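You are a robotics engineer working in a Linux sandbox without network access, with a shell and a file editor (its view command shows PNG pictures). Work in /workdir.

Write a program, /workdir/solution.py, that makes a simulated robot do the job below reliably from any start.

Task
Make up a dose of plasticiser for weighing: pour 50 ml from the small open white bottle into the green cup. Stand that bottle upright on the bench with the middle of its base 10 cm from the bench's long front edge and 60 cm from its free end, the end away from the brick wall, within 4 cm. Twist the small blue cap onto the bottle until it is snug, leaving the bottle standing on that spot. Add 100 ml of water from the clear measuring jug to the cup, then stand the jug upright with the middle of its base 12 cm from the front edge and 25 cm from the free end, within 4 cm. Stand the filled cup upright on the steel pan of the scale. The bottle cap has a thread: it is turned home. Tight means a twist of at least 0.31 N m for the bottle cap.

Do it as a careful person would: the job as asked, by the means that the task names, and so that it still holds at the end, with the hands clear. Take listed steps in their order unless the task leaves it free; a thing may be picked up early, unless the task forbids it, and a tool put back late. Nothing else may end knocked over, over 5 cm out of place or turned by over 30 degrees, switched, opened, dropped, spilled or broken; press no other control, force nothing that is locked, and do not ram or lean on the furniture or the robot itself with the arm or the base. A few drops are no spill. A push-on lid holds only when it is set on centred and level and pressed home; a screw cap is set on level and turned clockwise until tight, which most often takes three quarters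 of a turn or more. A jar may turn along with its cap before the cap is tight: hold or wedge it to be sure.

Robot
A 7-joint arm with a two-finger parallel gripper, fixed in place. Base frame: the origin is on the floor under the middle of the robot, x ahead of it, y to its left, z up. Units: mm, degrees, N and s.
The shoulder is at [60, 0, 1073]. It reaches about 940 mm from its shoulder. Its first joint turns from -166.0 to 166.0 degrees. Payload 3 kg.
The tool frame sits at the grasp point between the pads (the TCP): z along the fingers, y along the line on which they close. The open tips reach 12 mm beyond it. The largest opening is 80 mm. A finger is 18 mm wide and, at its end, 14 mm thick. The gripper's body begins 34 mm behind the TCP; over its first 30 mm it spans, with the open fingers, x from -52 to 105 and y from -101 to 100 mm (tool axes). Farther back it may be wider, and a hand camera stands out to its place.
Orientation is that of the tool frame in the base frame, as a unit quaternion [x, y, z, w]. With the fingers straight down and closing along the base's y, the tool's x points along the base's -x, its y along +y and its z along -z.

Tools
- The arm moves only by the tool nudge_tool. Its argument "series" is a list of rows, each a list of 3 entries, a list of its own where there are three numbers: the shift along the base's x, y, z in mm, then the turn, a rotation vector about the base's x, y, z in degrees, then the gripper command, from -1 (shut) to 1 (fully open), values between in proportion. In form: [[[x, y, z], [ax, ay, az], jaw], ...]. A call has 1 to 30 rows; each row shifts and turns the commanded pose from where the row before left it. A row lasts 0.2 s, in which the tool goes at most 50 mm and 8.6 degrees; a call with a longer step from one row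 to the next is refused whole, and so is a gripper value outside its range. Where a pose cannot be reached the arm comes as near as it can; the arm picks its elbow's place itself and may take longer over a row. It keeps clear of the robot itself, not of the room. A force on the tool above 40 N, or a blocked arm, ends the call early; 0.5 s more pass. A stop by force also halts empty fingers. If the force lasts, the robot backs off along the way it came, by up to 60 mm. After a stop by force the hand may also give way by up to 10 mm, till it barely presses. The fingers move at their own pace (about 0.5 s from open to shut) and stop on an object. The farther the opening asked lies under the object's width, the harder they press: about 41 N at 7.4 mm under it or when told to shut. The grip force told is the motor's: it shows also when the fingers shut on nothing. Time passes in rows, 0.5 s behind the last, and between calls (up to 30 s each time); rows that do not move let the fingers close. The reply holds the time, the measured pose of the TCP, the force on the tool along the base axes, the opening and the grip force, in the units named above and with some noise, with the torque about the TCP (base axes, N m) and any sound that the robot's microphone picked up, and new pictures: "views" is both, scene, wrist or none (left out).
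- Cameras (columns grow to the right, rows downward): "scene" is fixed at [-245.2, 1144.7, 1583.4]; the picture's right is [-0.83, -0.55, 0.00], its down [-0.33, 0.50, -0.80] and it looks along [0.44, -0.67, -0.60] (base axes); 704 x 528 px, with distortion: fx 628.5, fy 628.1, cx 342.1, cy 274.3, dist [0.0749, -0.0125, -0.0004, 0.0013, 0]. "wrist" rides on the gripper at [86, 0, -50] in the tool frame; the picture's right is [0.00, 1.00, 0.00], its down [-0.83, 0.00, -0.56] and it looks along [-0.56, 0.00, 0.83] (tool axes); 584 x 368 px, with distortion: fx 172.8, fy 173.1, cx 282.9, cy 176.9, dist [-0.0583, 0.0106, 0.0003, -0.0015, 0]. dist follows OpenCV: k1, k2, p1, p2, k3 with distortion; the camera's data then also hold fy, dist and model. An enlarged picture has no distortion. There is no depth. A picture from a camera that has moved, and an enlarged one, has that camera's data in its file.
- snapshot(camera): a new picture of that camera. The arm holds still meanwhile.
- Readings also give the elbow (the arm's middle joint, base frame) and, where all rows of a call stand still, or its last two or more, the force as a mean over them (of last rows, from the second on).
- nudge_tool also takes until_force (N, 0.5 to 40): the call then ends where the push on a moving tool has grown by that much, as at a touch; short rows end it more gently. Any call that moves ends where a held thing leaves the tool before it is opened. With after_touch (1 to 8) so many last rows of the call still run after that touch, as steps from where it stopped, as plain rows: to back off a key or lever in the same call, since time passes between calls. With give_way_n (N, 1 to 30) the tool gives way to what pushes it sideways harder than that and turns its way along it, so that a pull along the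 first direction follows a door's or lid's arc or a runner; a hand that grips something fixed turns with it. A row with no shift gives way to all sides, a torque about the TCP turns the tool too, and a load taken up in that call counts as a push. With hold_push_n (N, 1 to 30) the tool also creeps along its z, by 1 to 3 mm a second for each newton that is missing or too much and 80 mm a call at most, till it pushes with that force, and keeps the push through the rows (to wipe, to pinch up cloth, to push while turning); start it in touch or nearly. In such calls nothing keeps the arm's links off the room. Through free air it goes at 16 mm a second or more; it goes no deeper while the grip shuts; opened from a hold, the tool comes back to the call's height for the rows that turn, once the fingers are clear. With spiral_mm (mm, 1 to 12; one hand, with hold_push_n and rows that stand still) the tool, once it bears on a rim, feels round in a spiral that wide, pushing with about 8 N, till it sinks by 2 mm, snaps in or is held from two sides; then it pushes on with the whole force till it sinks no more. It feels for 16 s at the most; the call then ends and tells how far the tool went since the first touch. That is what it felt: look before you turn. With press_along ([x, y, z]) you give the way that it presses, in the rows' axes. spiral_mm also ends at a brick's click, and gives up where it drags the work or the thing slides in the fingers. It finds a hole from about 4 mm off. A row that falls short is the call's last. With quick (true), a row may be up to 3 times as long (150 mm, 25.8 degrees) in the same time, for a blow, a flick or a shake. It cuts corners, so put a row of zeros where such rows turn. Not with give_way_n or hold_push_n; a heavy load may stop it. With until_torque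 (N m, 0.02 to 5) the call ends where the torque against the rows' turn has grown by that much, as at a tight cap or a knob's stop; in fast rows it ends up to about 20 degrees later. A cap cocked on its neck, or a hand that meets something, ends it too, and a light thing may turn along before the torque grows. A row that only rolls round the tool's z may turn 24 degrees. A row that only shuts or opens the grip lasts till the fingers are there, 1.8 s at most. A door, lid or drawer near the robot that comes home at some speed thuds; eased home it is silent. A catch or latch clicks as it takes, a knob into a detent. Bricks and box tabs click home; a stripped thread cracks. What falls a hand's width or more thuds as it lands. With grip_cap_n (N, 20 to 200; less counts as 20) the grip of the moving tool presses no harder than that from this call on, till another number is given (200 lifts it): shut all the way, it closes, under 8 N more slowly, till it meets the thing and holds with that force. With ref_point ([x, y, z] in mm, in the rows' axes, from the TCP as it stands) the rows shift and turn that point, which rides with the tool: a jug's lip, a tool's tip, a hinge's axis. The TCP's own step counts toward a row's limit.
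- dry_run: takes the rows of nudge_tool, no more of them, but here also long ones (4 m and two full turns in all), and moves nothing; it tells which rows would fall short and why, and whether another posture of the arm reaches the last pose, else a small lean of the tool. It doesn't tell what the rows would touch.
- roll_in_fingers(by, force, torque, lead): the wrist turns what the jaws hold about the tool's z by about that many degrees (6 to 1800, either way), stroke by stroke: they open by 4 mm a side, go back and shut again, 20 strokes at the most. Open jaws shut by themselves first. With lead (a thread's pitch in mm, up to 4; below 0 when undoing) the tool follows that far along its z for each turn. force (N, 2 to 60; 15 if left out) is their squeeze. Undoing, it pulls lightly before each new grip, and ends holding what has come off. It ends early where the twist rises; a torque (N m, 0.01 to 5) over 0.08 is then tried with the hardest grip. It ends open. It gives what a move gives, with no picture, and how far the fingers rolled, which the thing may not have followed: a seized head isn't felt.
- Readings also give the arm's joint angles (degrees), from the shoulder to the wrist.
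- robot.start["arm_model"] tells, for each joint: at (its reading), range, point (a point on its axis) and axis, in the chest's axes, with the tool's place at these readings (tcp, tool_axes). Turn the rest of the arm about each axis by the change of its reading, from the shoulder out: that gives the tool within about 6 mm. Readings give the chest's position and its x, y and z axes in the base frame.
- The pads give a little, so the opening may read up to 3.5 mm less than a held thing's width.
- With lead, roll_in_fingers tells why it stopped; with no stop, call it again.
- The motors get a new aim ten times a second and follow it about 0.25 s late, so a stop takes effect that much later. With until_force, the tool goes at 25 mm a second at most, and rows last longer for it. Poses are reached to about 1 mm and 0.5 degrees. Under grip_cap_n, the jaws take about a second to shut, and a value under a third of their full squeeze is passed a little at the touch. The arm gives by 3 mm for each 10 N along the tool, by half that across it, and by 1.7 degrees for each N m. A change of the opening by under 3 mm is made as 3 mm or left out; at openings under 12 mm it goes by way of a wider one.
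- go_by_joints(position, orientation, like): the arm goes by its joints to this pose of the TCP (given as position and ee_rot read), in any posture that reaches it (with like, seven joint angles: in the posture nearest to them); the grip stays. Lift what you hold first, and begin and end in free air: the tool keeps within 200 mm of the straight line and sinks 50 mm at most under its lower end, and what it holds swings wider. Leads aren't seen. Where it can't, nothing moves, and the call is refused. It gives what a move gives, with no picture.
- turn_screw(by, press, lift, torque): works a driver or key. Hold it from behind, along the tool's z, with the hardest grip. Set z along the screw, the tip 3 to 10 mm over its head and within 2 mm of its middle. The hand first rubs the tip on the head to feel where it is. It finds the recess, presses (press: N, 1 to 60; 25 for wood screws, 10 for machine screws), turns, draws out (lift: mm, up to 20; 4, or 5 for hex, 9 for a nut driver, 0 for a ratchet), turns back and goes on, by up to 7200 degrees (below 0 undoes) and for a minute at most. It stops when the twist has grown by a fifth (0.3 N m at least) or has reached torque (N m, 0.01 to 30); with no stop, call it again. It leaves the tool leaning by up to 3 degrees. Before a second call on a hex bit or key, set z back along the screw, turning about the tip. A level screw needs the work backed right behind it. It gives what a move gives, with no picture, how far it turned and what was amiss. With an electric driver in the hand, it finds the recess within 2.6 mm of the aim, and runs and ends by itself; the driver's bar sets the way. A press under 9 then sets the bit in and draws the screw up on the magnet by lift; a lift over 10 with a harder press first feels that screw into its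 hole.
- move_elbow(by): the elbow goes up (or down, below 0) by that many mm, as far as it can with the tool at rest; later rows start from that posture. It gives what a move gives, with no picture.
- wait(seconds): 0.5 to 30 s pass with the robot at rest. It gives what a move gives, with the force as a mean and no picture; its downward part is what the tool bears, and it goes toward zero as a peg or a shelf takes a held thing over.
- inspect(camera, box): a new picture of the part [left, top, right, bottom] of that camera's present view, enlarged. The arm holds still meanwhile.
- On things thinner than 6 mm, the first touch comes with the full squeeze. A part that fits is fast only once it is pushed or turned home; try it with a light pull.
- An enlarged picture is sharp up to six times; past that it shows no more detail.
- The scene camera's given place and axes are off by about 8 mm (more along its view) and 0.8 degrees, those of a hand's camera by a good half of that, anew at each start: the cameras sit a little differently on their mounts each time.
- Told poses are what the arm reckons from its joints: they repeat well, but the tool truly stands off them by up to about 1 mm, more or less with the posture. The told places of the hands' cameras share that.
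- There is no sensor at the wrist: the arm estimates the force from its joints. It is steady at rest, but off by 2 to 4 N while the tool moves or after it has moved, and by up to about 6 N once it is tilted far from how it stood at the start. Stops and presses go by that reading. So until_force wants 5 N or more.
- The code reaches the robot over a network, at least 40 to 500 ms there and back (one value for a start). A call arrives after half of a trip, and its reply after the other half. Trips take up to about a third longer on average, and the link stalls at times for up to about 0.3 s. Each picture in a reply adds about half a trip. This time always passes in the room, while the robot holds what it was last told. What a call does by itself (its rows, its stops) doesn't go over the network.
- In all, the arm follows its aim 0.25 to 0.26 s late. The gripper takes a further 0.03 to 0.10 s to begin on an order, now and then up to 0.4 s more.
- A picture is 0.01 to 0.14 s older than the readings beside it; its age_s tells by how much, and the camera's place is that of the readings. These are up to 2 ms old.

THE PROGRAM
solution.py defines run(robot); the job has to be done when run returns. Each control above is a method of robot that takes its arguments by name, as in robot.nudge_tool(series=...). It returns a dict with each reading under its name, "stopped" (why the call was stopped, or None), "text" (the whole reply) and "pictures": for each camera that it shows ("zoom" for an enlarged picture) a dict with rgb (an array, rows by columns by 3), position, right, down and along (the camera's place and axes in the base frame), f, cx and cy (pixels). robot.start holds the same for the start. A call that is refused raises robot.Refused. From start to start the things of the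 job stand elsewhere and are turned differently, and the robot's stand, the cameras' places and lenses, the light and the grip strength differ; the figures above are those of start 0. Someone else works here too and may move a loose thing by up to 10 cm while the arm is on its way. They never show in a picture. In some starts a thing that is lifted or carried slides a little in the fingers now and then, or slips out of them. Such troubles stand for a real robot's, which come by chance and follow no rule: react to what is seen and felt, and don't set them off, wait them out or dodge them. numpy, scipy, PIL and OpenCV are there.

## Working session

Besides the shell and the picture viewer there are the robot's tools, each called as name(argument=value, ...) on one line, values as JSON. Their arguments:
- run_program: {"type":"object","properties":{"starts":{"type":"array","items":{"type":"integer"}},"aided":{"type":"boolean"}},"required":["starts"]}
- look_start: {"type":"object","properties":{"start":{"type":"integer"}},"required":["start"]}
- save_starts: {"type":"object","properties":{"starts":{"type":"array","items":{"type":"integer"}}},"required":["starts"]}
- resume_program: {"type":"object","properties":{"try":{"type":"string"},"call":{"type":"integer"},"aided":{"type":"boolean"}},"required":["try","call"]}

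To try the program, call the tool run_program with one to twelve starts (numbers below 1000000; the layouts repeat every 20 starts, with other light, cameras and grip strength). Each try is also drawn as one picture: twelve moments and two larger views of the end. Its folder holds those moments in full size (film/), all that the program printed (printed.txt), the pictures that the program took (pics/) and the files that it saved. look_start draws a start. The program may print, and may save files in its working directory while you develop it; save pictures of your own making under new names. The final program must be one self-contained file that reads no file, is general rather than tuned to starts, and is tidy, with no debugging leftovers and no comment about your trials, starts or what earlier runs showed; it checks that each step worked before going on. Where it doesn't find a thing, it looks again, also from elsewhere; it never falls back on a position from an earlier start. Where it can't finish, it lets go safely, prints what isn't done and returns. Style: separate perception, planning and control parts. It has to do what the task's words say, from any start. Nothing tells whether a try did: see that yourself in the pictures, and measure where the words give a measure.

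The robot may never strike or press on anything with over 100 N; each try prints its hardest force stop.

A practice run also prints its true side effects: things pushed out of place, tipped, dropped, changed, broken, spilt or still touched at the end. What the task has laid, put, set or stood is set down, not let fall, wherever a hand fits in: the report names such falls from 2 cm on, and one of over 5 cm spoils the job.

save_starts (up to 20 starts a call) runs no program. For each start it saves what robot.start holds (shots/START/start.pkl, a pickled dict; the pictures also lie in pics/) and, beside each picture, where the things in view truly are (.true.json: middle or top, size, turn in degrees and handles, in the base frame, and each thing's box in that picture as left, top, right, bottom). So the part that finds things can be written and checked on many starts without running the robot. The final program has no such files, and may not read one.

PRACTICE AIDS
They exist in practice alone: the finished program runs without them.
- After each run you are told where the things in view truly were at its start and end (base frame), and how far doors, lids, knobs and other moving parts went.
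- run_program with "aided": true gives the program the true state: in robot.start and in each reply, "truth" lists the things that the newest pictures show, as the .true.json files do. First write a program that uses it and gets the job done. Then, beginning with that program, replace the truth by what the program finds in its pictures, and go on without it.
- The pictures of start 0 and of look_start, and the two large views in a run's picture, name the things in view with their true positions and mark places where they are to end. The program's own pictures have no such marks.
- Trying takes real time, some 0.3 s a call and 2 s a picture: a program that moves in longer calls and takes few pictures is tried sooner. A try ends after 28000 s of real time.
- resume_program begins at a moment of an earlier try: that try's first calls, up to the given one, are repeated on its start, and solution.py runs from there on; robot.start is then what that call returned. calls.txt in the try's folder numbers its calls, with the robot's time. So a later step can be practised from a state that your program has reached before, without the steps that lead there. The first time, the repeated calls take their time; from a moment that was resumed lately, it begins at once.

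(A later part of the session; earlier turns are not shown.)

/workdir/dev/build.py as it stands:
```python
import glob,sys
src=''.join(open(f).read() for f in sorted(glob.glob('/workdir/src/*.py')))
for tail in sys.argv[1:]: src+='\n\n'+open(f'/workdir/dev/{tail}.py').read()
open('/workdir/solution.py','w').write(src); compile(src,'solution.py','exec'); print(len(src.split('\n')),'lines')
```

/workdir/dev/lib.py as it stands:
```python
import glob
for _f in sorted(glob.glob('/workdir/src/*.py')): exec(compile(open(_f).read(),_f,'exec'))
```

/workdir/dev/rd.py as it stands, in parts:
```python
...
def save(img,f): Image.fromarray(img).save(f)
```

```bash
cd /workdir && python3 - <<'E'
from PIL import Image, ImageDraw
d='runs/044_start112/pics/'
ns=[65,75,86,95,104,113,152,161,169,177,185,194,224,257,265,272,281,309,317,326,361,369,377,406,414,422,431,432,468,475,483,491,519,526,534,541,548,557]
W,H=292,184; cols=6
o=Image.new('RGB',(cols*W,((len(ns)+cols-1)//cols)*H))
for i,n in enumerate(ns):
    im=Image.open(d+'%03d_zoom.png'%n).convert('RGB'); print(n,im.size,end='; '); im.thumbnail((W,H)); ImageDraw.Draw(im).text((4,4),str(n),fill=(255,255,0)); o.paste(im,((i%cols)*W,(i//cols)*H))
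o.save('/tmp/m.png')
E
cat src/20_view.py
```

```text
65 (584, 372); 75 (584, 372); 86 (584, 372); 95 (584, 372); 104 (584, 372); 113 (584, 372); 152 (584, 372); 161 (584, 372); 169 (584, 372); 177 (584, 372); 185 (584, 372); 194 (584, 372); 224 (584, 372); 257 (584, 372); 265 (584, 372); 272 (584, 372); 281 (584, 372); 309 (584, 372); 317 (584, 372); 326 (584, 372); 361 (584, 372); 369 (584, 372); 377 (584, 372); 406 (584, 372); 414 (584, 372); 422 (584, 372); 431 (584, 372); 432 (584, 372); 468 (584, 372); 475 (584, 372); 483 (584, 372); 491 (584, 372); 519 (584, 372); 526 (584, 372); 534 (584, 372); 541 (584, 372); 548 (584, 372); 557 (584, 372); 

# ======================================================================================
# Perception
# ======================================================================================

OFF_PICTURE = -100.0
FINGER_DISTANCE = 85.0              # from the hand's camera: nearer things are not hidden by the hand


def camera_pose(picture):
    return aimed_pose(picture["position"], picture["along"], np.array(picture["right"], float))


class View:
    """A picture with its camera. The pictures of the hand's camera share one mount."""

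    def __init__(self, picture, mount=None, gap=0.0):
        self.told = camera_pose(picture)
        self.mount = mount
        self.lens = np.array([[picture["f"], 0.0, picture["cx"]],
                              [0.0, picture.get("fy", picture["f"]), picture["cy"]], [0.0, 0.0, 1.0]])
        self.dist = np.array(picture.get("dist", np.zeros(5)), float)
        self.levels = np.log(cv2.GaussianBlur(picture["rgb"].astype(np.float32), (0, 0), 0.7) + 8.0)
        self.flows = {}
        levels = self.levels.copy()
        self.hidden = np.zeros(levels.shape[:2], bool) if mount is None else self.hand_mask(levels.shape, gap)
        levels[self.hidden] = np.nan
        red, green, blue = np.moveaxis(levels, 2, 0)
        self.channels = {"light": (red + green + blue) / 3.0, "pale": blue, "tan": red - blue,
                         "white": 2.0 * blue - red,
                         "green": np.minimum(green - red, 2.0 * (green - blue) + 0.3),
                         "blue": np.minimum(blue - red, 2.0 * (blue - green) + 0.1)}

    @property
    def frame(self):
        return self.told if self.mount is None else self.told @ self.mount.correction

    @property
    def tool(self):
        """The tool's pose that goes with a picture of the hand's camera."""
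        return self.told @ np.linalg.inv(self.mount.in_tool)

    @property
    def eye(self):
        return self.frame[:3, 3]

    @property
    def doubt(self):
        """How far off, in mm, an edge may show as long as the camera's mount is not known."""
        return 0.0 if self.mount is not None and len(self.mount.links) >= 3 else 3.5

    def grain(self, point):
        """How many mm a pixel spans at a point."""
        return float(np.linalg.norm(point - self.eye)) / self.lens[0, 0]

    def hand_mask(self, shape, gap):
        """The pixels that the fingers and the palm may cover."""
        columns, rows = np.meshgrid(np.arange(0, shape[1], 4) + 1.5, np.arange(0, shape[0], 4) + 1.5)
        camera = self.mount.in_tool
        rays = self.bearings(np.dstack([columns, rows])) @ camera[:3, :3].T
        hit = np.zeros(rows.shape, bool)
        for side in (-1.0, 1.0):
            for low, high in (((-14, gap / 2 - 5, -18), (15, gap / 2 + 22, 17)),
                              ((-16, gap / 2 - 3, -50), (18, gap / 2 + 32, -12)),
                              ((-35, 0, -110), (37, 110, -35))):
                spans = (np.array([low, high]) * [1.0, side, 1.0] - camera[:3, 3])[:, None, None] / (rays + 1e-9)
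                hit |= np.maximum(spans.min(0).max(-1), 0.0) < spans.max(0).min(-1)
        return np.kron(hit, np.ones((4, 4), bool))[:shape[0], :shape[1]]

    def without(self, mask):
        """This view with some pixels blanked out."""
        view = copy.copy(self)
        view.hidden = self.hidden | (mask > 0)
        view.channels = {key: np.where(view.hidden, np.nan, channel) for key, channel in self.channels.items()}
        return view

    def without_green(self):
        return self.without(cv2.dilate((self.channels["green"] > 0.22).astype(np.uint8), np.ones((7, 7), np.uint8)))

    def without_thing(self, name, frame):
        """This view but for where a thing in this pose shows."""
        mask = np.zeros(self.hidden.shape, np.uint8)
        rings = [self.project(carried(frame, circle(radius + 2.0, 36) + height * UP)) for radius, height in OUTLINE[name]]
        for pair in zip(rings, rings[1:]):
            pixels = np.vstack(pair)
            pixels = pixels[(pixels != OFF_PICTURE).any(1)]
            if len(pixels) > 2:
                cv2.fillConvexPoly(mask, cv2.convexHull(pixels.round().astype(np.int32)), 1)
        return self.without(mask)

    def bearings(self, pixels):
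        """Rays through pixels in the camera's own axes."""
        flat = cv2.undistortPoints(np.reshape(pixels, (-1, 1, 2)).astype(float), self.lens, self.dist)
        return np.column_stack([flat[:, 0], np.ones(len(flat))]).reshape(np.shape(pixels)[:-1] + (3,))

    def project(self, points):
        local = (points - self.eye) @ self.frame[:3, :3]
        depth = np.maximum(local[..., 2], 1e-3)
        x, y = local[..., 0] / depth, local[..., 1] / depth
        r2 = np.minimum(x * x + y * y, 6.0)
        k1, k2, p1, p2, k3 = self.dist
        gain = 1.0 + r2 * (k1 + r2 * (k2 + r2 * k3))
        x, y = (x * gain + 2 * p1 * x * y + p2 * (r2 + 2 * x * x), y * gain + p1 * (r2 + 2 * y * y) + 2 * p2 * x * y)
        pixels = np.stack([x, y], -1) * np.diag(self.lens)[:2] + self.lens[:2, 2]
        return np.where((r2 < 6.0)[..., None] & (local[..., 2:] > 1.0), pixels, OFF_PICTURE)

    def sample(self, channel, points):
        """A channel's values where these points show; NaN where they don't."""
        pixels = self.project(points)
        return map_coordinates(self.channels[channel], [pixels[..., 1], pixels[..., 0]], order=1, cval=np.nan)

    def flow(self, scale):
        """The way of the brightness changes round each pixel, as cosine and sine of twice its angle."""
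        if scale not in self.flows:
            levels = cv2.GaussianBlur(self.levels, (0, 0), 0.57)
            across, down = cv2.Sobel(levels, -1, 1, 0, scale=0.125), cv2.Sobel(levels, -1, 0, 1, scale=0.125)
            xx, yy, xy = (across * across).mean(2), (down * down).mean(2), (across * down).mean(2)
            self.flows[scale] = [cv2.GaussianBlur(part / (xx + yy + 0.012 ** 2), (0, 0), scale)
                                 for part in (xx - yy, 2.0 * xy)]
        return self.flows[scale]

    def alignment(self, points, tangents, scale):
        """From -1 to 1, how well the picture's lines run along these tangents; NaN where they don't show."""
        pixels = self.project(points)
        run = self.project(points + tangents) - pixels
        angle, places = 2.0 * np.arctan2(run[..., 1], run[..., 0]), [pixels[..., 1], pixels[..., 0]]
        cosine, sine = (map_coordinates(part, places, order=1, cval=np.nan) for part in self.flow(scale))
        beyond_fingers = np.linalg.norm(points - self.eye, axis=-1) > FINGER_DISTANCE
        hidden = map_coordinates(self.hidden, places, order=0) & beyond_fingers
        return np.where(hidden, np.nan, -cosine * np.cos(angle) - sine * np.sin(angle))


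def grid(frame, xs, ys):
    """Points of a frame's level plane, rows along y and columns along x."""
    x, y = np.meshgrid(xs, ys)
    return carried(frame, np.dstack([x, y, np.zeros_like(x)]))


def smoothed(chart, sigma):
    """Gaussian mean of a chart that has gaps."""
    known = np.isfinite(chart)
    total, weight = (cv2.GaussianBlur(layer.astype(np.float32), (0, 0), sigma)
                     for layer in (np.where(known, chart, 0.0), known))
    return np.where(known, total / np.maximum(weight, 1e-6), np.nan)


class Mount:
    """How the hand's camera sits off its told place, learnt from the marks on the bench top."""

    PATCH, REACH, GRAIN = 12, 11, 1.5       # half a patch and how far it is sought, in cells; mm a cell

    def __init__(self, in_tool):
        self.in_tool = in_tool
        self.error = np.zeros(6)
        self.correction = np.eye(4)
        self.views = []
        self.links = []

    def chart(self, view, bench):
        points = grid(bench.frame, np.arange(0.0, 1100.0, self.GRAIN), np.arange(0.0, 300.0, self.GRAIN))
        chart = view.sample("pale", points)
        drop = view.eye - points
        chart[np.linalg.norm(drop, axis=2) ** 2 / drop[..., 2] / view.lens[0, 0] > 3.2] = np.nan
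        return points, (smoothed(chart, 0.8) - smoothed(chart, 5.0)).astype(np.float32)

    def matches(self, first, second):
        """Cells of one chart and where the other shows the same marks."""
        half, wide = self.PATCH, self.PATCH + self.REACH
        usable = [cv2.erode(np.isfinite(chart).astype(np.uint8), np.ones((2 * size + 1,) * 2, np.uint8), borderValue=0)
                  for chart, size in ((first, half), (second, wide))]
        pairs = []
        for row, column in np.argwhere((usable[0] & usable[1])[::half, ::half]) * half:
            fit = cv2.matchTemplate(second[row - wide:row + wide + 1, column - wide:column + wide + 1],
                                    first[row - half:row + half + 1, column - half:column + half + 1],
                                    cv2.TM_CCOEFF_NORMED)
            i, j = np.unravel_index(np.argmax(fit), fit.shape)
            if fit[i, j] < 0.75 or not (0 < i < 2 * self.REACH and 0 < j < 2 * self.REACH):
                continue
            top = fit[i - 1:i + 2, j - 1:j + 2]
            mixed = (top[0, 0] + top[2, 2] - top[0, 2] - top[2, 0]) / 4.0
            bend = np.array([[top[0, 1] + top[2, 1] - 2 * top[1, 1], mixed],
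                             [mixed, top[1, 0] + top[1, 2] - 2 * top[1, 1]]])
            if np.linalg.eigvalsh(bend).max() < -0.04:
                fine = -np.linalg.solve(bend, [(top[2, 1] - top[0, 1]) / 2.0, (top[1, 2] - top[1, 0]) / 2.0])
                pairs.append([[row, column], [row + i - self.REACH + fine[0], column + j - self.REACH + fine[1]]])
        return np.reshape(pairs, (-1, 2, 2))

    def learn(self, views, bench):
        """Match these views with the earlier ones and with each other, then fit the mount anew."""
        charts = [self.chart(view, bench)[1] for view in self.views]
        for view in views:
            chart = self.chart(view, bench)[1]
            for other, other_chart in zip(self.views, charts):
                cells = self.matches(other_chart, chart) if np.abs(other.told - view.told).max() > 0.05 else []
                if len(cells) >= 4:
                    points = carried(bench.frame, np.dstack([cells[..., ::-1] * self.GRAIN, 0.0 * cells[..., 0]]))
                    self.links.append([(each.told, each.bearings(each.project(points[:, k])))
                                       for k, each in enumerate((other, view))])
            self.views.append(view)
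            charts.append(chart)
        for loss, scale in (("soft_l1", 1.0), ("cauchy", 0.4)):
            self.error = least_squares(self.misfit, self.error, loss=loss, f_scale=scale).x
        self.correction = pose(self.error[:3], self.error[3:])

    def misfit(self, error):
        """How far the two sightings of each mark lie apart on the bench, and a pull toward no error."""
        parts = [error / [8.0, 8.0, 8.0, 1.0, 1.0, 1.0] * 0.3]
        for link in self.links:
            places = []
            for told, bearings in link:
                frame = told @ pose(error[:3], error[3:])
                rays = bearings @ frame[:3, :3].T
                places.append(frame[:2, 3] + rays[:, :2] * (BENCH_Z - frame[2, 3]) / rays[:, 2:])
            parts.append((places[0] - places[1]).ravel())
        return np.concatenate(parts)
```

View /tmp/m.png

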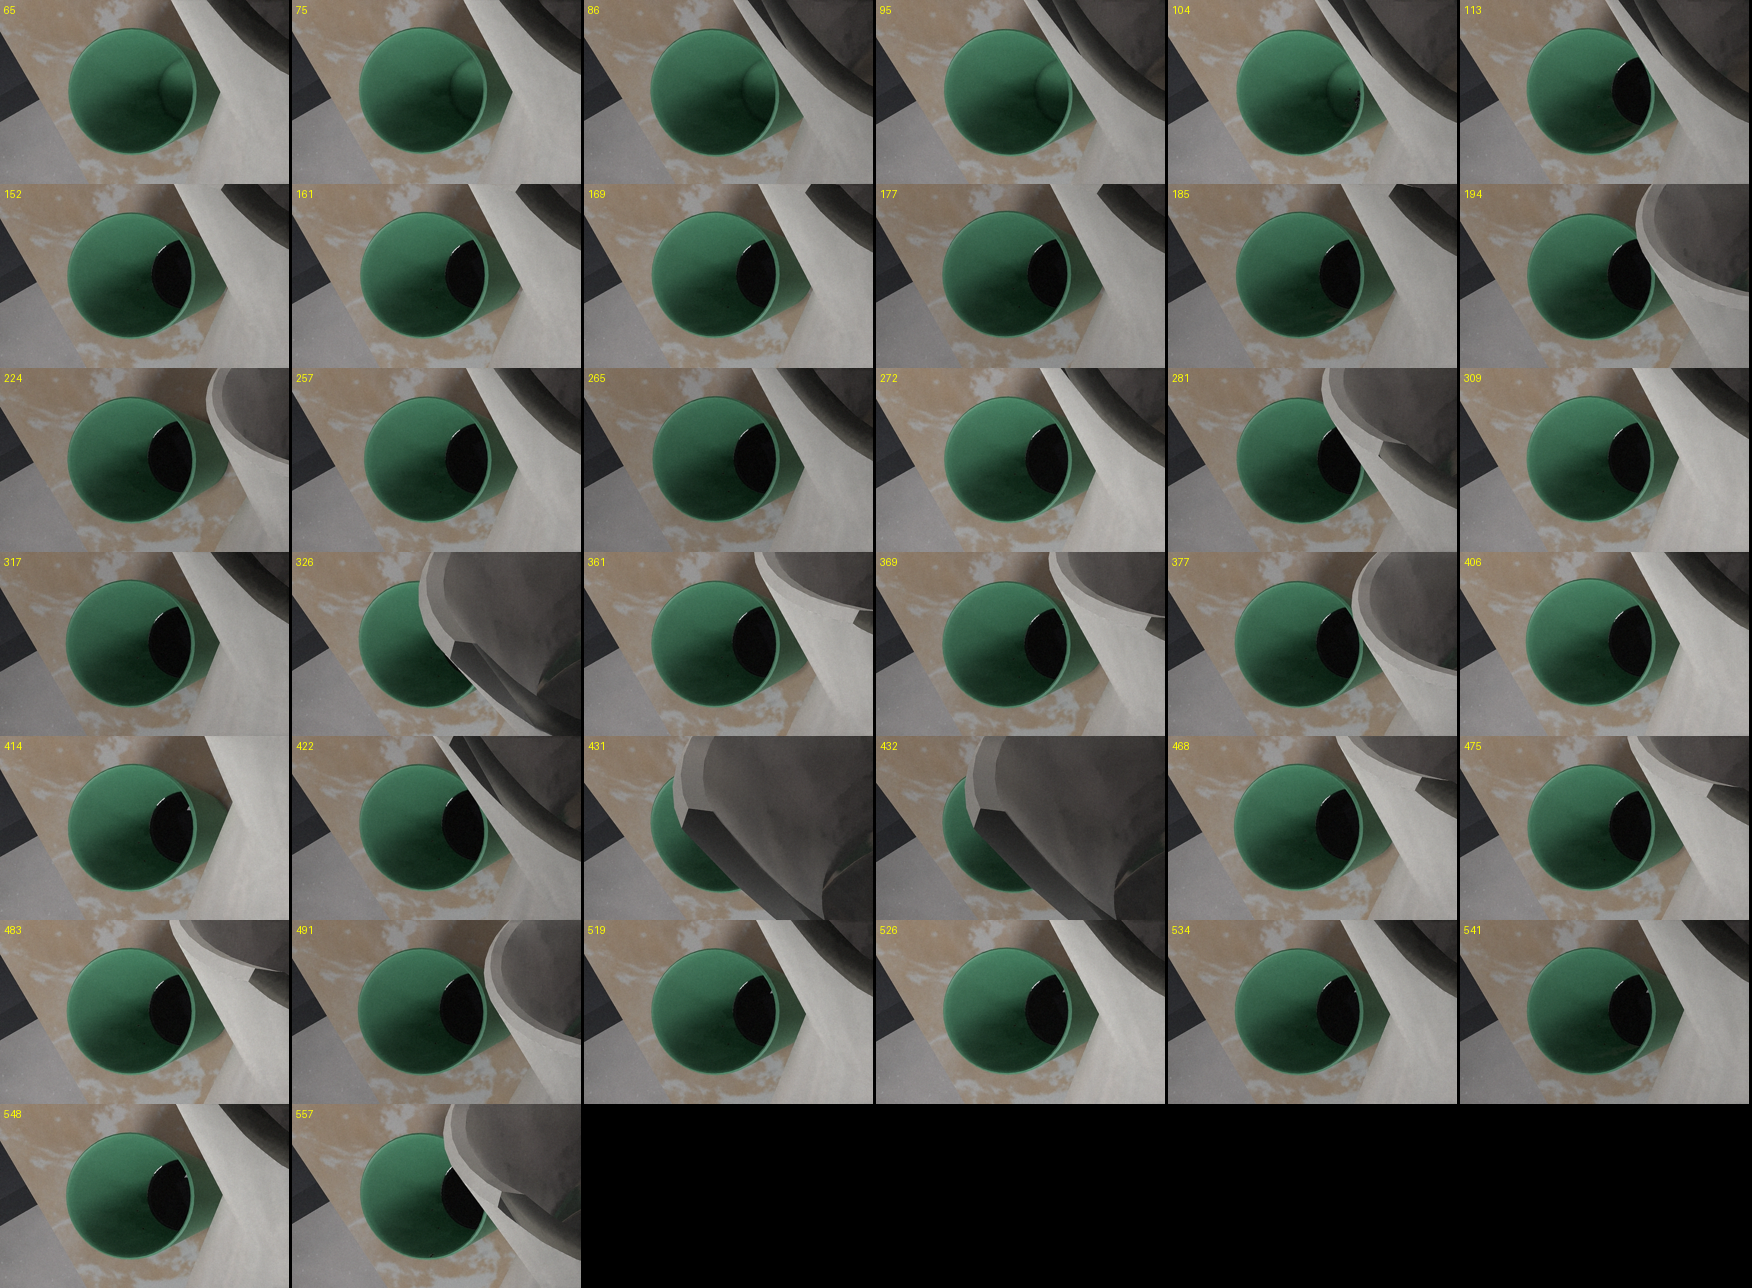

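```bash
cd /workdir && sed -n 60,116p runs/044_start112/calls.txt | cut -c1-200; cat runs/044_start112/pics/065_zoom.json | head -c 900; echo; cat dev/tail_log.py 2>/dev/null || ls dev; cat /tmp/dips.py
```

```text
60 96.9 s snapshot
61 97.6 s inspect
62 102.7 s nudge_tool
63 105.8 s nudge_tool
64 107.4 s nudge_tool
65 115.1 s wait
66 120.2 s nudge_tool
67 120.3 s snapshot
68 121.9 s nudge_tool
69 122.1 s inspect
70 127.0 s nudge_tool
71 129.7 s nudge_tool
72 131.4 s nudge_tool
73 139.1 s wait
74 144.0 s nudge_tool
75 144.1 s snapshot
76 144.8 s inspect
77 149.6 s nudge_tool
78 152.3 s nudge_tool
79 153.8 s nudge_tool
80 161.4 s wait
81 166.4 s nudge_tool
82 166.5 s snapshot
83 167.2 s inspect
84 172.1 s nudge_tool
85 174.8 s nudge_tool
86 176.5 s nudge_tool
87 184.2 s wait
88 189.1 s nudge_tool
89 189.2 s snapshot
90 190.2 s inspect
91 190.5 s snapshot
92 193.8 s nudge_tool
93 194.0 s snapshot
94 197.7 s nudge_tool
95 197.8 s snapshot
96 199.2 s nudge_tool
97 203.8 s nudge_tool
98 204.9 s nudge_tool
99 208.0 s nudge_tool
100 210.3 s go_by_joints
101 212.6 s go_by_joints
102 215.0 s go_by_joints
103 217.3 s go_by_joints
104 217.5 s inspect
105 217.8 s snapshot
106 220.1 s nudge_tool
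107 222.4 s go_by_joints
108 224.9 s go_by_joints
109 227.2 s go_by_joints
110 229.5 s go_by_joints
111 230.4 s nudge_tool
112 230.6 s inspect
113 233.0 s nudge_tool
114 233.2 s inspect
115 234.2 s nudge_tool
116 238.5 s nudge_tool
{"position": [423.5, 578.4, 1179.7], "right": [0.5009, 0.8655, 0.0007], "down": [0.8655, -0.5009, -0.0042], "along": [-0.0033, 0.0027, -1.0], "f": 583.8, "cx": 747.0, "cy": 175.2, "age_s": 0.044}
import pickle, traceback
np.set_printoptions(precision=2,suppress=True,linewidth=200)
class Log:
    def __init__(s,robot):
        s._r=robot; s.start=robot.start; s.Refused=robot.Refused; s.log=[('start',{},s._strip(robot.start))]; s.notes=[]
    def _strip(s,r):
        d={k:v for k,v in r.items() if k!='pictures'}
        d['cams']={c:{k:v for k,v in p.items() if k!='rgb'} for c,p in r.get('pictures',{}).items()}
        return d
    def __getattr__(s,n):
        f=getattr(s._r,n)
        def g(**k):
            r=f(**k); s.log.append((n,k,s._strip(r)))
            if r.get('heard'): note('HEARD',r['heard'])
            if r.get('stopped') and 'until_force' not in k: note('STOP',r['stopped'][:90],r.get('force'))
            return r
        return g
_S={}
def note(*a): _S['f'].write(f"{len(_S['r'].log)-1} "+' '.join(str(x) for x in a)+'\n'); _S['f'].flush()
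def _wrap(owner,name,after):
    f=owner[name] if isinstance(owner,dict) else getattr(owner,name)
    def g(*a,**k):
        r=f(*a,**k); after(r,*a,**k); return r
    if isinstance(owner,dict): owner[name]=g
    else: setattr(owner,name,g)
_G=globals()
_wrap(_G,'fit_held',lambda r,v,n,h,l=None: note('held',n,r[0].round(1),round(r[1],2),round(r[2],2)))
_wrap(_G,'fit_thing',lambda r,v,n,f,yaw=None,reach=6.: note(' fit',n,(r[0]-f)[:2].round(1),round(r[1],1),round(r[2],2)) if v.lens[0,0]>180 and _S['j'].scene.pan is not None else None)
_wrap(_G,'fit_mouth',lambda r,v,f: note('mouth',r[0][:2],(r[0]-f)[:2],round(r[1],2)))
_wrap(_G,'read_level',lambda r,v,c: note('level',r and round(r,2),r and round(cup_volume(r),1)))
_wrap(Handler,'watch_hold',lambda r,h: note('SLID') if r else None)
_wrap(Handler,'go_to_hover',lambda r,h,p: note('plan',r and (r.grip.name,round(r.merit,2),np.linalg.inv(r.grip.held)[:3,3].round(),r.yaw)))
_wrap(Handler,'close_on',lambda r,h,g,k: (note('close',g.name,r,h.arm.gap,h.arm.reading['gripper_force']),_S.setdefault('held',[]).append((len(_S['r'].log),g.name,g.held))))
_wrap(Doser,'dip',lambda r,d,*a: note('dip',d.name,round(d.tilt,2),round(d.last.tilt,2),d.last.short))
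_wrap(Capper,'turn',lambda r,c,*x,**k: note('twist',x[0],r and round(r,2),c.arm.reading['position'],c.arm.reading['force'],c.arm.reading['wrist_torque'][2],c.arm.reading['joint angles'][6],c.arm.gap))
_wrap(Capper,'seat',lambda r,c,m: note('seated',c.arm.tool[2,3],c.handler.key[:2]-m[:2]))
_wrap(Job,'attempt',lambda r,j,s: note('STEP',r,'t',j.arm.reading['t']))
_wrap(Job,'__init__',lambda r,j,robot: _S.update(j=j))
_run=run
def run(robot):
    robot=Log(robot); _S.update(r=robot,f=open('notes.txt','w'))
    try: _G.get('dev_run',_run)(robot)
    except Exception: print(traceback.format_exc()[-900:])
    finally:
        pickle.dump(robot.log,open('log.pkl','wb')); j=_S['j']; np.save('mount.npy',j.observer.mount.error)
        pickle.dump(dict(held=_S.get('held'),foot=j.scene.foot,yaw=j.scene.yaw,pan=j.scene.pan,bench=j.scene.bench and (j.scene.bench.frame,j.scene.bench.yaw)),open('state.pkl','wb'))
import sys,re; sys.path.insert(0,'/workdir/dev')
from lib import *
caps={n:capacity(n) for n in ('bottle','jug')}
cap=lambda n,t: np.interp(t,*caps[n])
rows=[]
for f in sorted(glob.glob('/workdir/runs/03[0-38-9]_start*/notes.txt')+glob.glob('/workdir/runs/04*_start*/notes.txt')):
    vol=None; dip=None; slid=False; seq=[]
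    for line in open(f):
        w=line.split()
        if w[1]=='dip' and len(w)==6 and w[4][0].isdigit(): dip=(w[2],float(w[3]),float(w[4]),w[5]=='True'); slid=False
        elif w[1] in('SLID','close'): slid=True
        elif w[1]=='level' and w[2]!='None':
            v=float(w[3])
            if dip and vol is not None:
                seq.append(f"{dip[0][0]}{'s' if dip[3] else 'L'}{'*' if slid else ''} {cap(dip[0],dip[1])-cap(dip[0],dip[2]):.0f}>{v-vol:.1f}")
            vol=v; dip=None
    print(f.split('/')[-2][-7:],' | '.join(s for s in seq if s[1]=='s' or float(s.split('>')[1])>3),'END',vol)
```

```bash
cd /workdir && cat src/10_model.py src/35_manoeuvre.py
```

```text
"""Dose plasticiser and water into the green cup, cap the bottle and stand the cup on the scale.

The file has five parts: the known shapes, perception, planning, control, and the job itself.
Lengths are in mm, angles in degrees (joint angles in radians), volumes in ml.
"""
import collections
import copy
import itertools

import cv2
import numpy as np
from scipy.ndimage import map_coordinates
from scipy.optimize import least_squares
from scipy.spatial.transform import Rotation

# ======================================================================================
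# The task and the shapes of its things
# ======================================================================================

PLASTICISER_DOSE = 50.0
WATER_DOSE = 100.0
SPOTS = {"bottle": (600.0, 100.0), "jug": (250.0, 120.0)}       # from the bench's free end, from its front edge
SPOT_TOLERANCE = 40.0
TIGHT = 0.31                        # N m

BENCH_Z = 850.0
PAN_Z = 955.0
PAN_SIZE = (316.0, 230.0)
SCALE_FRONT = (196.0, 36.0)         # the housing's front edge: ahead of the pan's middle, over the bench

# Outlines of the round things as (radius, height) from the foot up.
OUTLINE = {
    "bottle": np.array([[35.0, 0.0], [35.0, 115.0], [16.0, 145.0], [16.0, 165.0]]),
    "cup": np.array([[39.0, 0.0], [51.85, 85.0]]),
    "jug": np.array([[50.0, 0.0], [60.0, 145.0]]),
    "cap": np.array([[18.4, 0.0], [18.4, 16.0]]),
}
HEIGHT = {name: outline[-1, 1] for name, outline in OUTLINE.items()}
INNER = {"bottle": np.array([[33.5, 3.0], [33.5, 114.0], [14.2, 145.0], [14.2, 165.0]]),
         "jug": np.array([[47.5, 4.0], [57.5, 145.0]])}
CAP_HOME = 152.0                    # the height of the cap's lower edge when it is screwed down
THREAD_LEAD = 4.5
JUG_SPOUT = 70.5                    # the spout's tip from the jug's axis
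JUG_HANDLE = (89.0, 102.5, 10.0)    # inner and outer face from the axis, half width
JUG_HANDLE_Z = (27.0, 138.0)

UP = np.array([0.0, 0.0, 1.0])


class Trouble(Exception):
    """A step did not work out."""


def heading(angle):
    """Level unit vector(s) at this angle from the base's x."""
    angle = np.radians(angle)
    return np.stack([np.cos(angle), np.sin(angle), np.zeros_like(angle)], -1)


def bearing(vector):
    return float(np.degrees(np.arctan2(vector[1], vector[0])))


def wrap(angle):
    return (angle + 180.0) % 360.0 - 180.0


def pose(position=(0.0, 0.0, 0.0), turn=(0.0, 0.0, 0.0)):
    """4 x 4 pose from a position and a rotation vector."""
    result = np.eye(4)
    result[:3, :3] = Rotation.from_rotvec(turn, degrees=True).as_matrix()
    result[:3, 3] = position
    return result


def aimed_pose(position, z, x):
    """Pose with its z along one direction and its x as near to another as can be."""
    z = np.asarray(z, float) / np.linalg.norm(z)
    x = np.asarray(x, float) - z * (z @ x)
    x /= np.linalg.norm(x)
    result = pose(position)
    result[:3, :3] = np.column_stack([x, np.cross(z, x), z])
    return result


def stance(keys):
    """Pose(s) of a vessel from (x, y, z, yaw, tilt): its foot, where it pours to, how far it leans."""
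    keys = np.asarray(keys, float)
    yaw, tilt = np.radians(keys[..., 3]), np.radians(keys[..., 4])
    cy, sy, ct, st = np.cos(yaw), np.sin(yaw), np.cos(tilt), np.sin(tilt)
    result = np.zeros(keys.shape[:-1] + (4, 4))
    result[..., :3, 0] = np.stack([cy * ct, sy * ct, -st], -1)
    result[..., :3, 1] = np.stack([-sy, cy, 0 * cy], -1)
    result[..., :3, 2] = np.stack([cy * st, sy * st, ct], -1)
    result[..., :3, 3] = keys[..., :3]
    result[..., 3, 3] = 1.0
    return result


def key_of(frame, yaw):
    """The stance nearest to a pose, its yaw taken near a given one."""
    yaw = yaw + wrap(bearing(frame[:3, 1]) - 90.0 - yaw)
    return np.r_[frame[:3, 3], yaw, np.degrees(np.arctan2(frame[:3, 2] @ heading(yaw), frame[2, 2]))]


def carried(frame, points):
    """Points given in a frame, expressed in that frame's parent."""
    return np.asarray(points, float) @ frame[:3, :3].T + frame[:3, 3]


def turn_between(start, end):
    """Rotation vector(s) in the base's axes that lead from one pose to the other."""
    relative = end[..., :3, :3] @ np.swapaxes(start[..., :3, :3], -1, -2)
    return Rotation.from_matrix(relative.reshape(-1, 3, 3)).as_rotvec(degrees=True).reshape(relative.shape[:-1])


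def blend(start, end, shares):
    """Poses on the straight way between two poses."""
    shares = np.asarray(shares, float)[:, None]
    result = np.tile(np.eye(4), (len(shares), 1, 1))
    result[:, :3, 3] = start[..., :3, 3] + shares * (end[..., :3, 3] - start[..., :3, 3])
    result[:, :3, :3] = (Rotation.from_rotvec(shares * turn_between(start, end), degrees=True).as_matrix()
                         @ start[..., :3, :3])
    return result


def circle(radius, count, start=0.0, end=360.0):
    return radius * heading(np.linspace(start, end, count, endpoint=False))


class Bench:
    """The bench's own axes: u from the free end along the front edge, v from that edge inward."""

    def __init__(self, corner, yaw):
        self.yaw = yaw
        self.frame = pose([corner[0], corner[1], BENCH_Z], [0.0, 0.0, yaw])

    def point(self, u, v, height=0.0):
        return carried(self.frame, [u, v, height])

    def local(self, points):
        return (np.asarray(points) - self.frame[:3, 3]) @ self.frame[:3, :3]


class Scene:
    """What is known of the workplace: the bench, the pan's middle, and each thing's foot and yaw."""

    def __init__(self, bench=None):
        self.bench = bench
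        self.pan = None
        self.foot = {}
        self.yaw = {}
        self.surveyed = False
        self.capped = False


# ---- grips, and the ways that the held things take

LIP = {"bottle": 16.0, "jug": JUG_SPOUT}
POUR_TILTS = {"bottle": (44.0, 96.0), "jug": (40.0, 80.0)}      # from where the lip is kept over the cup; the most
CARRY_HEIGHT = {"bottle": 115.0, "jug": 115.0, "cup": 200.0, "cap": 210.0}
GAUGE_HEIGHT = 330.0                # of the camera
YAW_STEP = 15.0
ALL_ROUND = np.arange(0.0, 360.0, YAW_STEP)

# A way to take a thing up: how good it is, the grip, the thing's yaw, the posture at the hover, where it is to go.
Plan = collections.namedtuple("Plan", "merit grip yaw hover goal")


class Grip:
    """A way to hold a thing: the tool's pose and its way in, both in the thing's frame."""

    def __init__(self, name, tool, way_in, opening, gap, gauges=()):
        self.name = name
        self.held = np.linalg.inv(tool)
        self.way_in = np.array(way_in, float)       # offsets from the grasp, the farthest first
        self.opening = opening                      # on the way in
        self.gap = gap                              # least and most opening that means a hold
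        self.gauges = gauges                        # (tilt, offset of the cup from the camera) with a free view
        self.height = CARRY_HEIGHT[name]            # how high over the bench the thing is carried
        self.centring = False                       # whether it is pinched twice, to bring it onto the tool's axis

    def tool_at(self, key, offset=(0.0, 0.0, 0.0)):
        return stance(key) @ pose(offset) @ np.linalg.inv(self.held)

    def entry(self, keys, step=30.0):
        """Tool paths from the hover to the grasp for things at these stances."""
        corners = np.vstack([self.way_in, np.zeros(3)])
        offsets = [corners[:1]] + [np.linspace(a, b, int(np.linalg.norm(b - a) / step) + 2)[1:]
                                   for a, b in zip(corners, corners[1:])]
        return np.stack([self.tool_at(keys, offset) for offset in np.vstack(offsets)], -3)

    def rate(self, planner, joints, keys, touching=()):
        """How the arm would follow as it carries the thing through key stances."""
        return planner.without(self.name).follow(joints, key_path(keys, self.held), np.mean(self.gap),
                                                 load_balls(self.name, self.held), touching)


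def bottle_grip():
    """Round the body, from the side; the bottle pours away from the hand."""
    return Grip("bottle", aimed_pose([-6.0, 0.0, 80.0], [1.0, 0.0, -0.2126], UP), [[-70, 0, 120], [-70, 0, 0]],
                80.0, (62.0, 74.0), [(44.0, np.array([0.0, side * 190.0, 0.0])) for side in (-1, 1)])


def rim_grip(name, angle, side, slant=0.0, depth=18.0):
    """A pinch of the wall from above, at this angle round the rim, the hand slanted along the wall."""
    (low, _), (high, height) = OUTLINE[name]
    lean = (high - low) / height
    outward, along = heading(angle), side * heading(angle + 90.0)
    tool = aimed_pose((high - 1.0 - lean * depth) * outward + (height - depth) * UP, -UP - lean * outward, along)
    tool = tool @ pose(turn=[0.0, slant, 0.0])
    back = -tool[:3, 2]
    return Grip(name, tool, [100.0 * back + 30.0 * outward * (name == "cup"), 35.0 * back], 30.0, (0.6, 7.0),
                [(0.0, 145.0 * outward - 40.0 * along)])


def cap_grip(slant=0.0):
    """Round the cap's side with the tips just over the bench, from above or slanted with the camera uppermost."""
    height = 1.5 + 12.0 * np.cos(np.radians(slant)) + 10.0 * np.sin(np.radians(slant))
    tool = aimed_pose(height * UP, -UP, heading(0.0)) @ pose(turn=[0.0, slant, 0.0])
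    return Grip("cap", tool, [-90.0 * tool[:3, 2], -35.0 * tool[:3, 2]], 58.0, (33.0, 40.0))


def upright_key(foot, yaw, lift=0.0):
    return np.r_[foot + lift * UP, yaw, 0.0]


def merit_of(safety, travel):
    return safety - travel / 3000.0


def entries(planner, grip, keys, lift):
    """Ways to take a thing up from these stances: (index of the stance, hover posture, safety, lifted posture)."""
    keys = np.array(keys)
    paths = grip.entry(keys)
    index, hover = postures(paths[:, 0])
    if not len(index):
        return index, hover, np.zeros(0), hover
    safety, joints, _ = planner.follow(hover, paths[index], grip.opening, touching=(grip.name, "bench"))
    lifts = np.stack([keys[index], keys[index] + [0.0, 0.0, lift, 0.0, 0.0]], 1)
    lift_safety, joints, _ = planner.follow(joints, key_path(lifts, grip.held), grip.opening, touching=(grip.name, "bench"))
    return index, hover, np.minimum(safety, lift_safety), joints


def safest(safety, joints, keep):
    """Indices of the few safest postures."""
    order = np.argsort(-safety - joint_margin(joints) / 1000.0)[:keep]
    return order[safety[order] >= safety[order[0]] - 0.25]


def transfers(key, goal, yaw, height):
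    """Key stances from where a thing is held to just over its goal: straight, coming down early, and bowed."""
    top = max(key[2], BENCH_Z + height)
    start, end, over = np.r_[key[:2], top, key[3:]], np.r_[goal[:2], top, yaw, 0.0], upright_key(goal, yaw, 30.0)
    middle = (start + end) / 2.0
    bow = np.r_[130.0 * heading(bearing(middle[:3] - ARM_FOOT)), 0.0, 0.0]
    return [[key, start, np.r_[middle[:4], 0.0], end, over],
            [key, start, middle, np.r_[(middle[:3] + end[:3]) / 2.0, end[3:]], over],
            [key, start, middle + bow, end, over]]


def placings(planner, grip, joints, keys, goal):
    """For each posture and stance the best way to put the held thing down: (merits, key stances)."""
    turns = np.arange(-150.0, 151.0, YAW_STEP * 2)
    paths = np.array([path for key in keys for turn in turns for path in transfers(key, goal, key[3] + turn, grip.height)])
    index = np.repeat(np.arange(len(keys)), len(paths) // len(keys))
    safety, joints, travel = grip.rate(planner, joints[index], paths)
    yaws = paths[:, -1, 3]
    stands = np.array([upright_key(goal, yaw) for yaw in yaws])
    leave = planner.without(grip.name).follow(joints, grip.entry(stands)[:, ::-1], grip.opening, touching=("bench",))[0]
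    if grip.name == "jug":
        handles = goal - JUG_HANDLE[1] * heading(yaws) + 40.0 * UP
        leave = np.minimum(leave, planner.distance(handles, ("jug", "bench")) / 60.0)
    merit = merit_of(np.minimum(safety, leave), travel).reshape(len(keys), -1)
    return merit.max(1), paths[np.arange(len(keys)) * merit.shape[1] + merit.argmax(1)]


def moving_plan(planner, grip, yaws, goal):
    """The best way to take a thing up with this grip and one of these yaws, and to put it down at a goal."""
    foot = planner.scene.foot[grip.name]
    index, hover, safety, joints = entries(planner, grip, [upright_key(foot, yaw) for yaw in yaws], grip.height)
    if not len(index):
        return Plan(-np.inf, grip, 0.0, None, goal)
    good = safest(safety, joints, 24)
    keys = np.array([upright_key(foot, yaws[i], grip.height) for i in index[good]])
    merit = np.minimum(safety[good], placings(planner, grip, joints[good], keys, goal)[0])
    best = good[np.argmax(merit)]
    return Plan(merit.max(), grip, yaws[index[best]], hover[best], goal)


def liked(plan, liking):
    return plan._replace(merit=liking * plan.merit)


# ---- pouring

def pour_key(name, cup, yaw, tilt):
    """The stance that holds the lip as low over the cup as the vessel's side allows."""
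    height = HEIGHT[name]
    heights = np.linspace(0.0, height, 60)
    radii = np.interp(heights, OUTLINE[name][:, 1], OUTLINE[name][:, 0])
    radii = np.maximum(radii, LIP[name] - 0.6 * (height - heights))
    c, s = np.cos(np.radians(tilt)), np.sin(np.radians(tilt))
    ahead, above = radii * c + heights * s, heights * c - radii * s
    back = 12.0 + ahead[-1]
    outside = np.maximum(back - ahead - OUTLINE["cup"][-1, 0], 0.0)
    room = 26.0
    needed = HEIGHT["cup"] + np.sqrt(np.maximum(room ** 2 - outside ** 2, 0.0)) - above
    lift = max(needed[outside < room].max(), 38.0 - above.min())
    return np.r_[cup - back * heading(yaw) + lift * UP, yaw, tilt]


class Pouring:
    """The stances of a vessel that pours into the cup, and the search for good headings for them."""

    def __init__(self, planner, grip, goal):
        self.planner, self.grip, self.goal = planner, grip, goal
        self.low, self.high = POUR_TILTS[grip.name]

    @property
    def cup(self):
        return self.planner.scene.foot["cup"]

    def gauge_key(self, yaw, side):
        """The stance from which the camera looks past the vessel into the cup."""
        tilt, offset = self.grip.gauges[side]
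        key = np.array([0.0, 0.0, 0.0, yaw, tilt])
        camera = (self.grip.tool_at(key) @ WRIST_CAMERA)[:3, 3]
        key[:3] = self.cup + GAUGE_HEIGHT * UP - carried(pose(turn=[0, 0, yaw]), offset) - camera
        return key

    def to_gauge(self, key, yaw, side):
        gauge = self.gauge_key(yaw, side)
        return [key, np.r_[key[:2], max(key[2], gauge[2]), key[3:]], gauge]

    def tilting(self, yaw, start, end, count=None):
        tilts = np.linspace(start, end, count or int(abs(end - start) / 6.0) + 2)
        return [pour_key(self.grip.name, self.cup, yaw, tilt) for tilt in tilts]

    def dip(self, yaw, side, tilt):
        """From the gauging stance to pouring at this tilt."""
        gauge, keys = self.gauge_key(yaw, side), self.tilting(yaw, self.low, tilt)
        return [gauge, np.r_[keys[0][:2], max(gauge[2], keys[0][2]), keys[0][3:]]] + keys

    def headings(self, joints, keys, keep=12):
        """The best of all ways on from these postures and stances: (merit, which of them, yaw, side)."""
        options = [(i, keys[i, 3] + turn, side) for i in range(len(keys))
                   for turn in np.arange(-180.0, 181.0, YAW_STEP) for side in range(len(self.grip.gauges))]
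        safety, joints, travel = self.grip.rate(self.planner, joints[[i for i, _, _ in options]],
                                                [self.to_gauge(keys[i], yaw, side) for i, yaw, side in options])
        good = np.flatnonzero(safety >= min(safety.max(), LEAST_SAFETY))
        dip_safety, _, dip_travel = self.grip.rate(self.planner, joints[good],
                                                   [self.dip(*options[i][1:], self.high) for i in good], ("cup",))
        merit = merit_of(np.minimum(safety[good], dip_safety), travel[good] + dip_travel)
        best = np.argsort(-merit)[:keep]
        gauges = np.array([self.gauge_key(*options[i][1:]) for i in good[best]])
        merit = np.minimum(merit[best], 0.1 + placings(self.planner, self.grip, joints[good[best]], gauges, self.goal)[0])
        return (merit.max(),) + options[good[best[np.argmax(merit)]]]


def pouring_plan(planner, grip, yaws, goal):
    """The best way to take a vessel up with this grip and one of these yaws, pour from it and put it down at a goal."""
    foot = planner.scene.foot[grip.name]
    index, hover, safety, joints = entries(planner, grip, [upright_key(foot, yaw) for yaw in yaws], grip.height)
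    if not len(index):
        return Plan(-np.inf, grip, 0.0, None, goal)
    good = safest(safety, joints, 10)
    keys = np.array([upright_key(foot, yaws[i], grip.height) for i in index[good]])
    merit, which, _, _ = Pouring(planner, grip, goal).headings(joints[good], keys)
    return Plan(min(merit, safety[good[which]]), grip, yaws[index[good[which]]], hover[good[which]], goal)


def vessel_plans(planner, name, goal, planning):
    """Ways to take up a vessel. The jug is pinched beside its handle, where it hangs steadiest."""
    if name == "bottle":
        return [planning(planner, bottle_grip(), ALL_ROUND, goal)]
    plans = []
    for liking, angle, slants in ((1.0, 153.0, (0.0,)), (0.9, 153.0, (15.0, -15.0)), (0.6, 125.0, (0.0, 15.0, -15.0))):
        for way_round, side, slant in itertools.product((1, -1), (1, -1), slants):
            grip = rim_grip(name, way_round * angle, side, slant, 16.0 if slant else 22.0)
            plans.append(liked(planning(planner, grip, [planner.scene.yaw[name]], goal), liking))
        if max(plan.merit for plan in plans) > 0.55 * liking:
            break
    return plans


def capacity(name):
    """How much a vessel keeps at each tilt: (tilts, volumes)."""
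    inner = INNER[name]
    x, z = np.meshgrid(np.arange(-60.0, 60.0, 0.25), np.arange(inner[0, 1], HEIGHT[name], 0.25))
    cells = 2.0 * np.sqrt(np.maximum(np.interp(z, inner[:, 1], inner[:, 0]) ** 2 - x * x, 0.0)) * 0.25 ** 2 / 1000.0
    tilts = np.arange(POUR_TILTS[name][0], POUR_TILTS[name][1] + 0.1, 2.0)
    return tilts, np.array([cells[(z - HEIGHT[name]) * np.cos(tilt) < (x - LIP[name] + 2.5) * np.sin(tilt)].sum()
                            for tilt in np.radians(tilts)])


def next_tilt(name, tilt, amount):
    """The tilt that pours this amount at the most from a vessel that has run dry at a given tilt."""
    tilts, volumes = capacity(name)
    return float(np.interp(amount - np.interp(tilt, tilts, volumes), -volumes, tilts))


# ---- the cup and the cap

STROKE = (-150.0, 65.0)             # the last joint's angles between which the cap is turned


def cup_plans(planner, goals):
    """Ways to take up the cup for one of these goals, the first liked best."""
    plans = []
    for slant, side in itertools.product((0.0, 20.0), (1, -1)):
        grip = rim_grip("cup", 0.0, side, slant, 18.0 if slant else 22.0)
        for goal in goals:
            plan = moving_plan(planner, grip, ALL_ROUND, goal)
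            plans.append(liked(plan, 1.0 - slant / 70.0 - np.linalg.norm(goal - goals[0]) / 200.0))
            if plan.merit > 0.9:
                break
        if max(plan.merit for plan in plans) > 0.72:
            break
    return plans


def cap_route(foot, bottle, yaw):
    """Key stances from where the cap lies to over the bottle."""
    return [upright_key(foot, yaw, 25.0), upright_key(foot + 0.3 * (bottle - foot), yaw, CARRY_HEIGHT["cap"]),
            upright_key(bottle, yaw, CARRY_HEIGHT["cap"])]


def cap_plans(planner):
    """Ways to take up the cap for the bottle, with room for a second pinch a quarter turn on.

    Where it lies too far off or too hemmed in for that, they are ways to bring it to a better place.
    """
    foot, grip = planner.scene.foot["cap"], cap_grip()
    grip.centring = True
    index, hover, safety, joints = entries(planner, grip, [upright_key(foot, yaw) for yaw in ALL_ROUND], 25.0)
    plans = []
    if len(index):
        keys = [[upright_key(foot, yaw + turn, lift) for turn, lift in ((0.0, 25.0), (90.0, 25.0), (90.0, 0.0))]
                + cap_route(foot, planner.scene.foot["bottle"], yaw + 90.0) for yaw in ALL_ROUND[index]]
        way_safety, joints, _ = planner.follow(joints, key_path(keys, grip.held), grip.opening, touching=("cap", "bench"))
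        merit = np.minimum(safety, way_safety) - np.abs(np.degrees(joints[:, 6]) - np.mean(STROKE)) / 1000.0
        plans = [Plan(merit[i], grip, ALL_ROUND[index[i]], hover[i], None) for i in np.argsort(-merit)[:4]]
    return plans if plans and plans[0].merit > 0.45 else plans + fetching_plans(planner)


def fetching_plans(planner):
    """Ways to bring the cap to a handy place, low over the bench if there is room."""
    goal, plans = handy_place(planner), []
    if np.linalg.norm(goal - planner.scene.foot["cap"]) < 20.0:
        return []
    for height, slant in itertools.product((45.0, CARRY_HEIGHT["cap"]), (0.0, 20.0, 40.0)):
        grip = cap_grip(slant)
        grip.height = height
        plans.append(moving_plan(planner, grip, ALL_ROUND, goal))
        if plans[-1].merit > 0.6:
            break
    return plans


def plans_over_cap(planner, foot):
    """Ways to grip the cap where it sits on the bottle, at the start of a stroke."""
    grip, keys = cap_grip(), [upright_key(foot, yaw) for yaw in ALL_ROUND]
    index, hover, safety, joints = entries(planner.without("bottle"), grip, keys, 1.0)
    merit = safety - np.abs(np.degrees(joints[:, 6]) - STROKE[0]) / 500.0
    return [Plan(merit[i], grip, ALL_ROUND[index[i]], hover[i], None) for i in np.argsort(-merit)[:4]]


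def room_at(planner, name, places):
    """How much room a thing would have at each of these places."""
    balls = body_balls(name)[:8 * max(1, int(HEIGHT[name] / 35))]
    return (planner.distance(places[:, None] + balls[:, :3], (name, "bench")) - balls[:, 3]).min(1)


def free_spot(planner, name, spot, reach=21.0):
    """The place on the bench near a spot that leaves a thing room: (place, room)."""
    places = spot + np.vstack([np.zeros((1, 3))] + [circle(reach * share, 16) for share in (0.33, 0.67, 1.0)])
    room = np.minimum(room_at(planner, name, places), planner.scene.bench.local(places)[:, 1] - OUTLINE[name][0, 0] + 15.0)
    best = np.argmax(np.minimum(room, 35.0) - 10.0 * np.linalg.norm(places - spot, axis=1) / reach)
    return places[best], room[best]


def clear_place(planner):
    """A place for the cup between the two spots that is out of the way of both."""
    scene = planner.scene
    places = grid(scene.bench.frame, np.arange(330.0, 560.0, 10.0), np.arange(80.0, 200.0, 10.0)).reshape(-1, 3)
    room = room_at(planner, "cup", places)
    for name, spot in SPOTS.items():
        apart = np.linalg.norm(places - scene.bench.point(*spot), axis=1)
        room = np.minimum(room, apart - OUTLINE[name][:, 0].max() - OUTLINE["cup"][-1, 0])
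    return places[np.argmax(room)]


def handy_place(planner):
    """A place for the cap, near to where it lies, that is in easy reach and leaves the hand room to turn."""
    scene = planner.scene
    places = grid(scene.bench.frame, np.arange(80.0, 950.0, 10.0), np.arange(80.0, 160.0, 10.0)).reshape(-1, 3)
    room = planner.distance(places + 60.0 * UP, ("cap", "bench"))
    reach = np.linalg.norm((places - ARM_FOOT)[:, :2], axis=1)
    return places[np.argmax(np.minimum(room, 160.0) - np.maximum(np.abs(reach - 540.0) - 160.0, 0.0)
                            - 0.05 * np.linalg.norm(places - scene.foot["cap"], axis=1))]
```

```bash
cd /workdir && python3 dev/build.py tail_log && wc -l solution.py
```

```text
2408 lines
2407 solution.py
```

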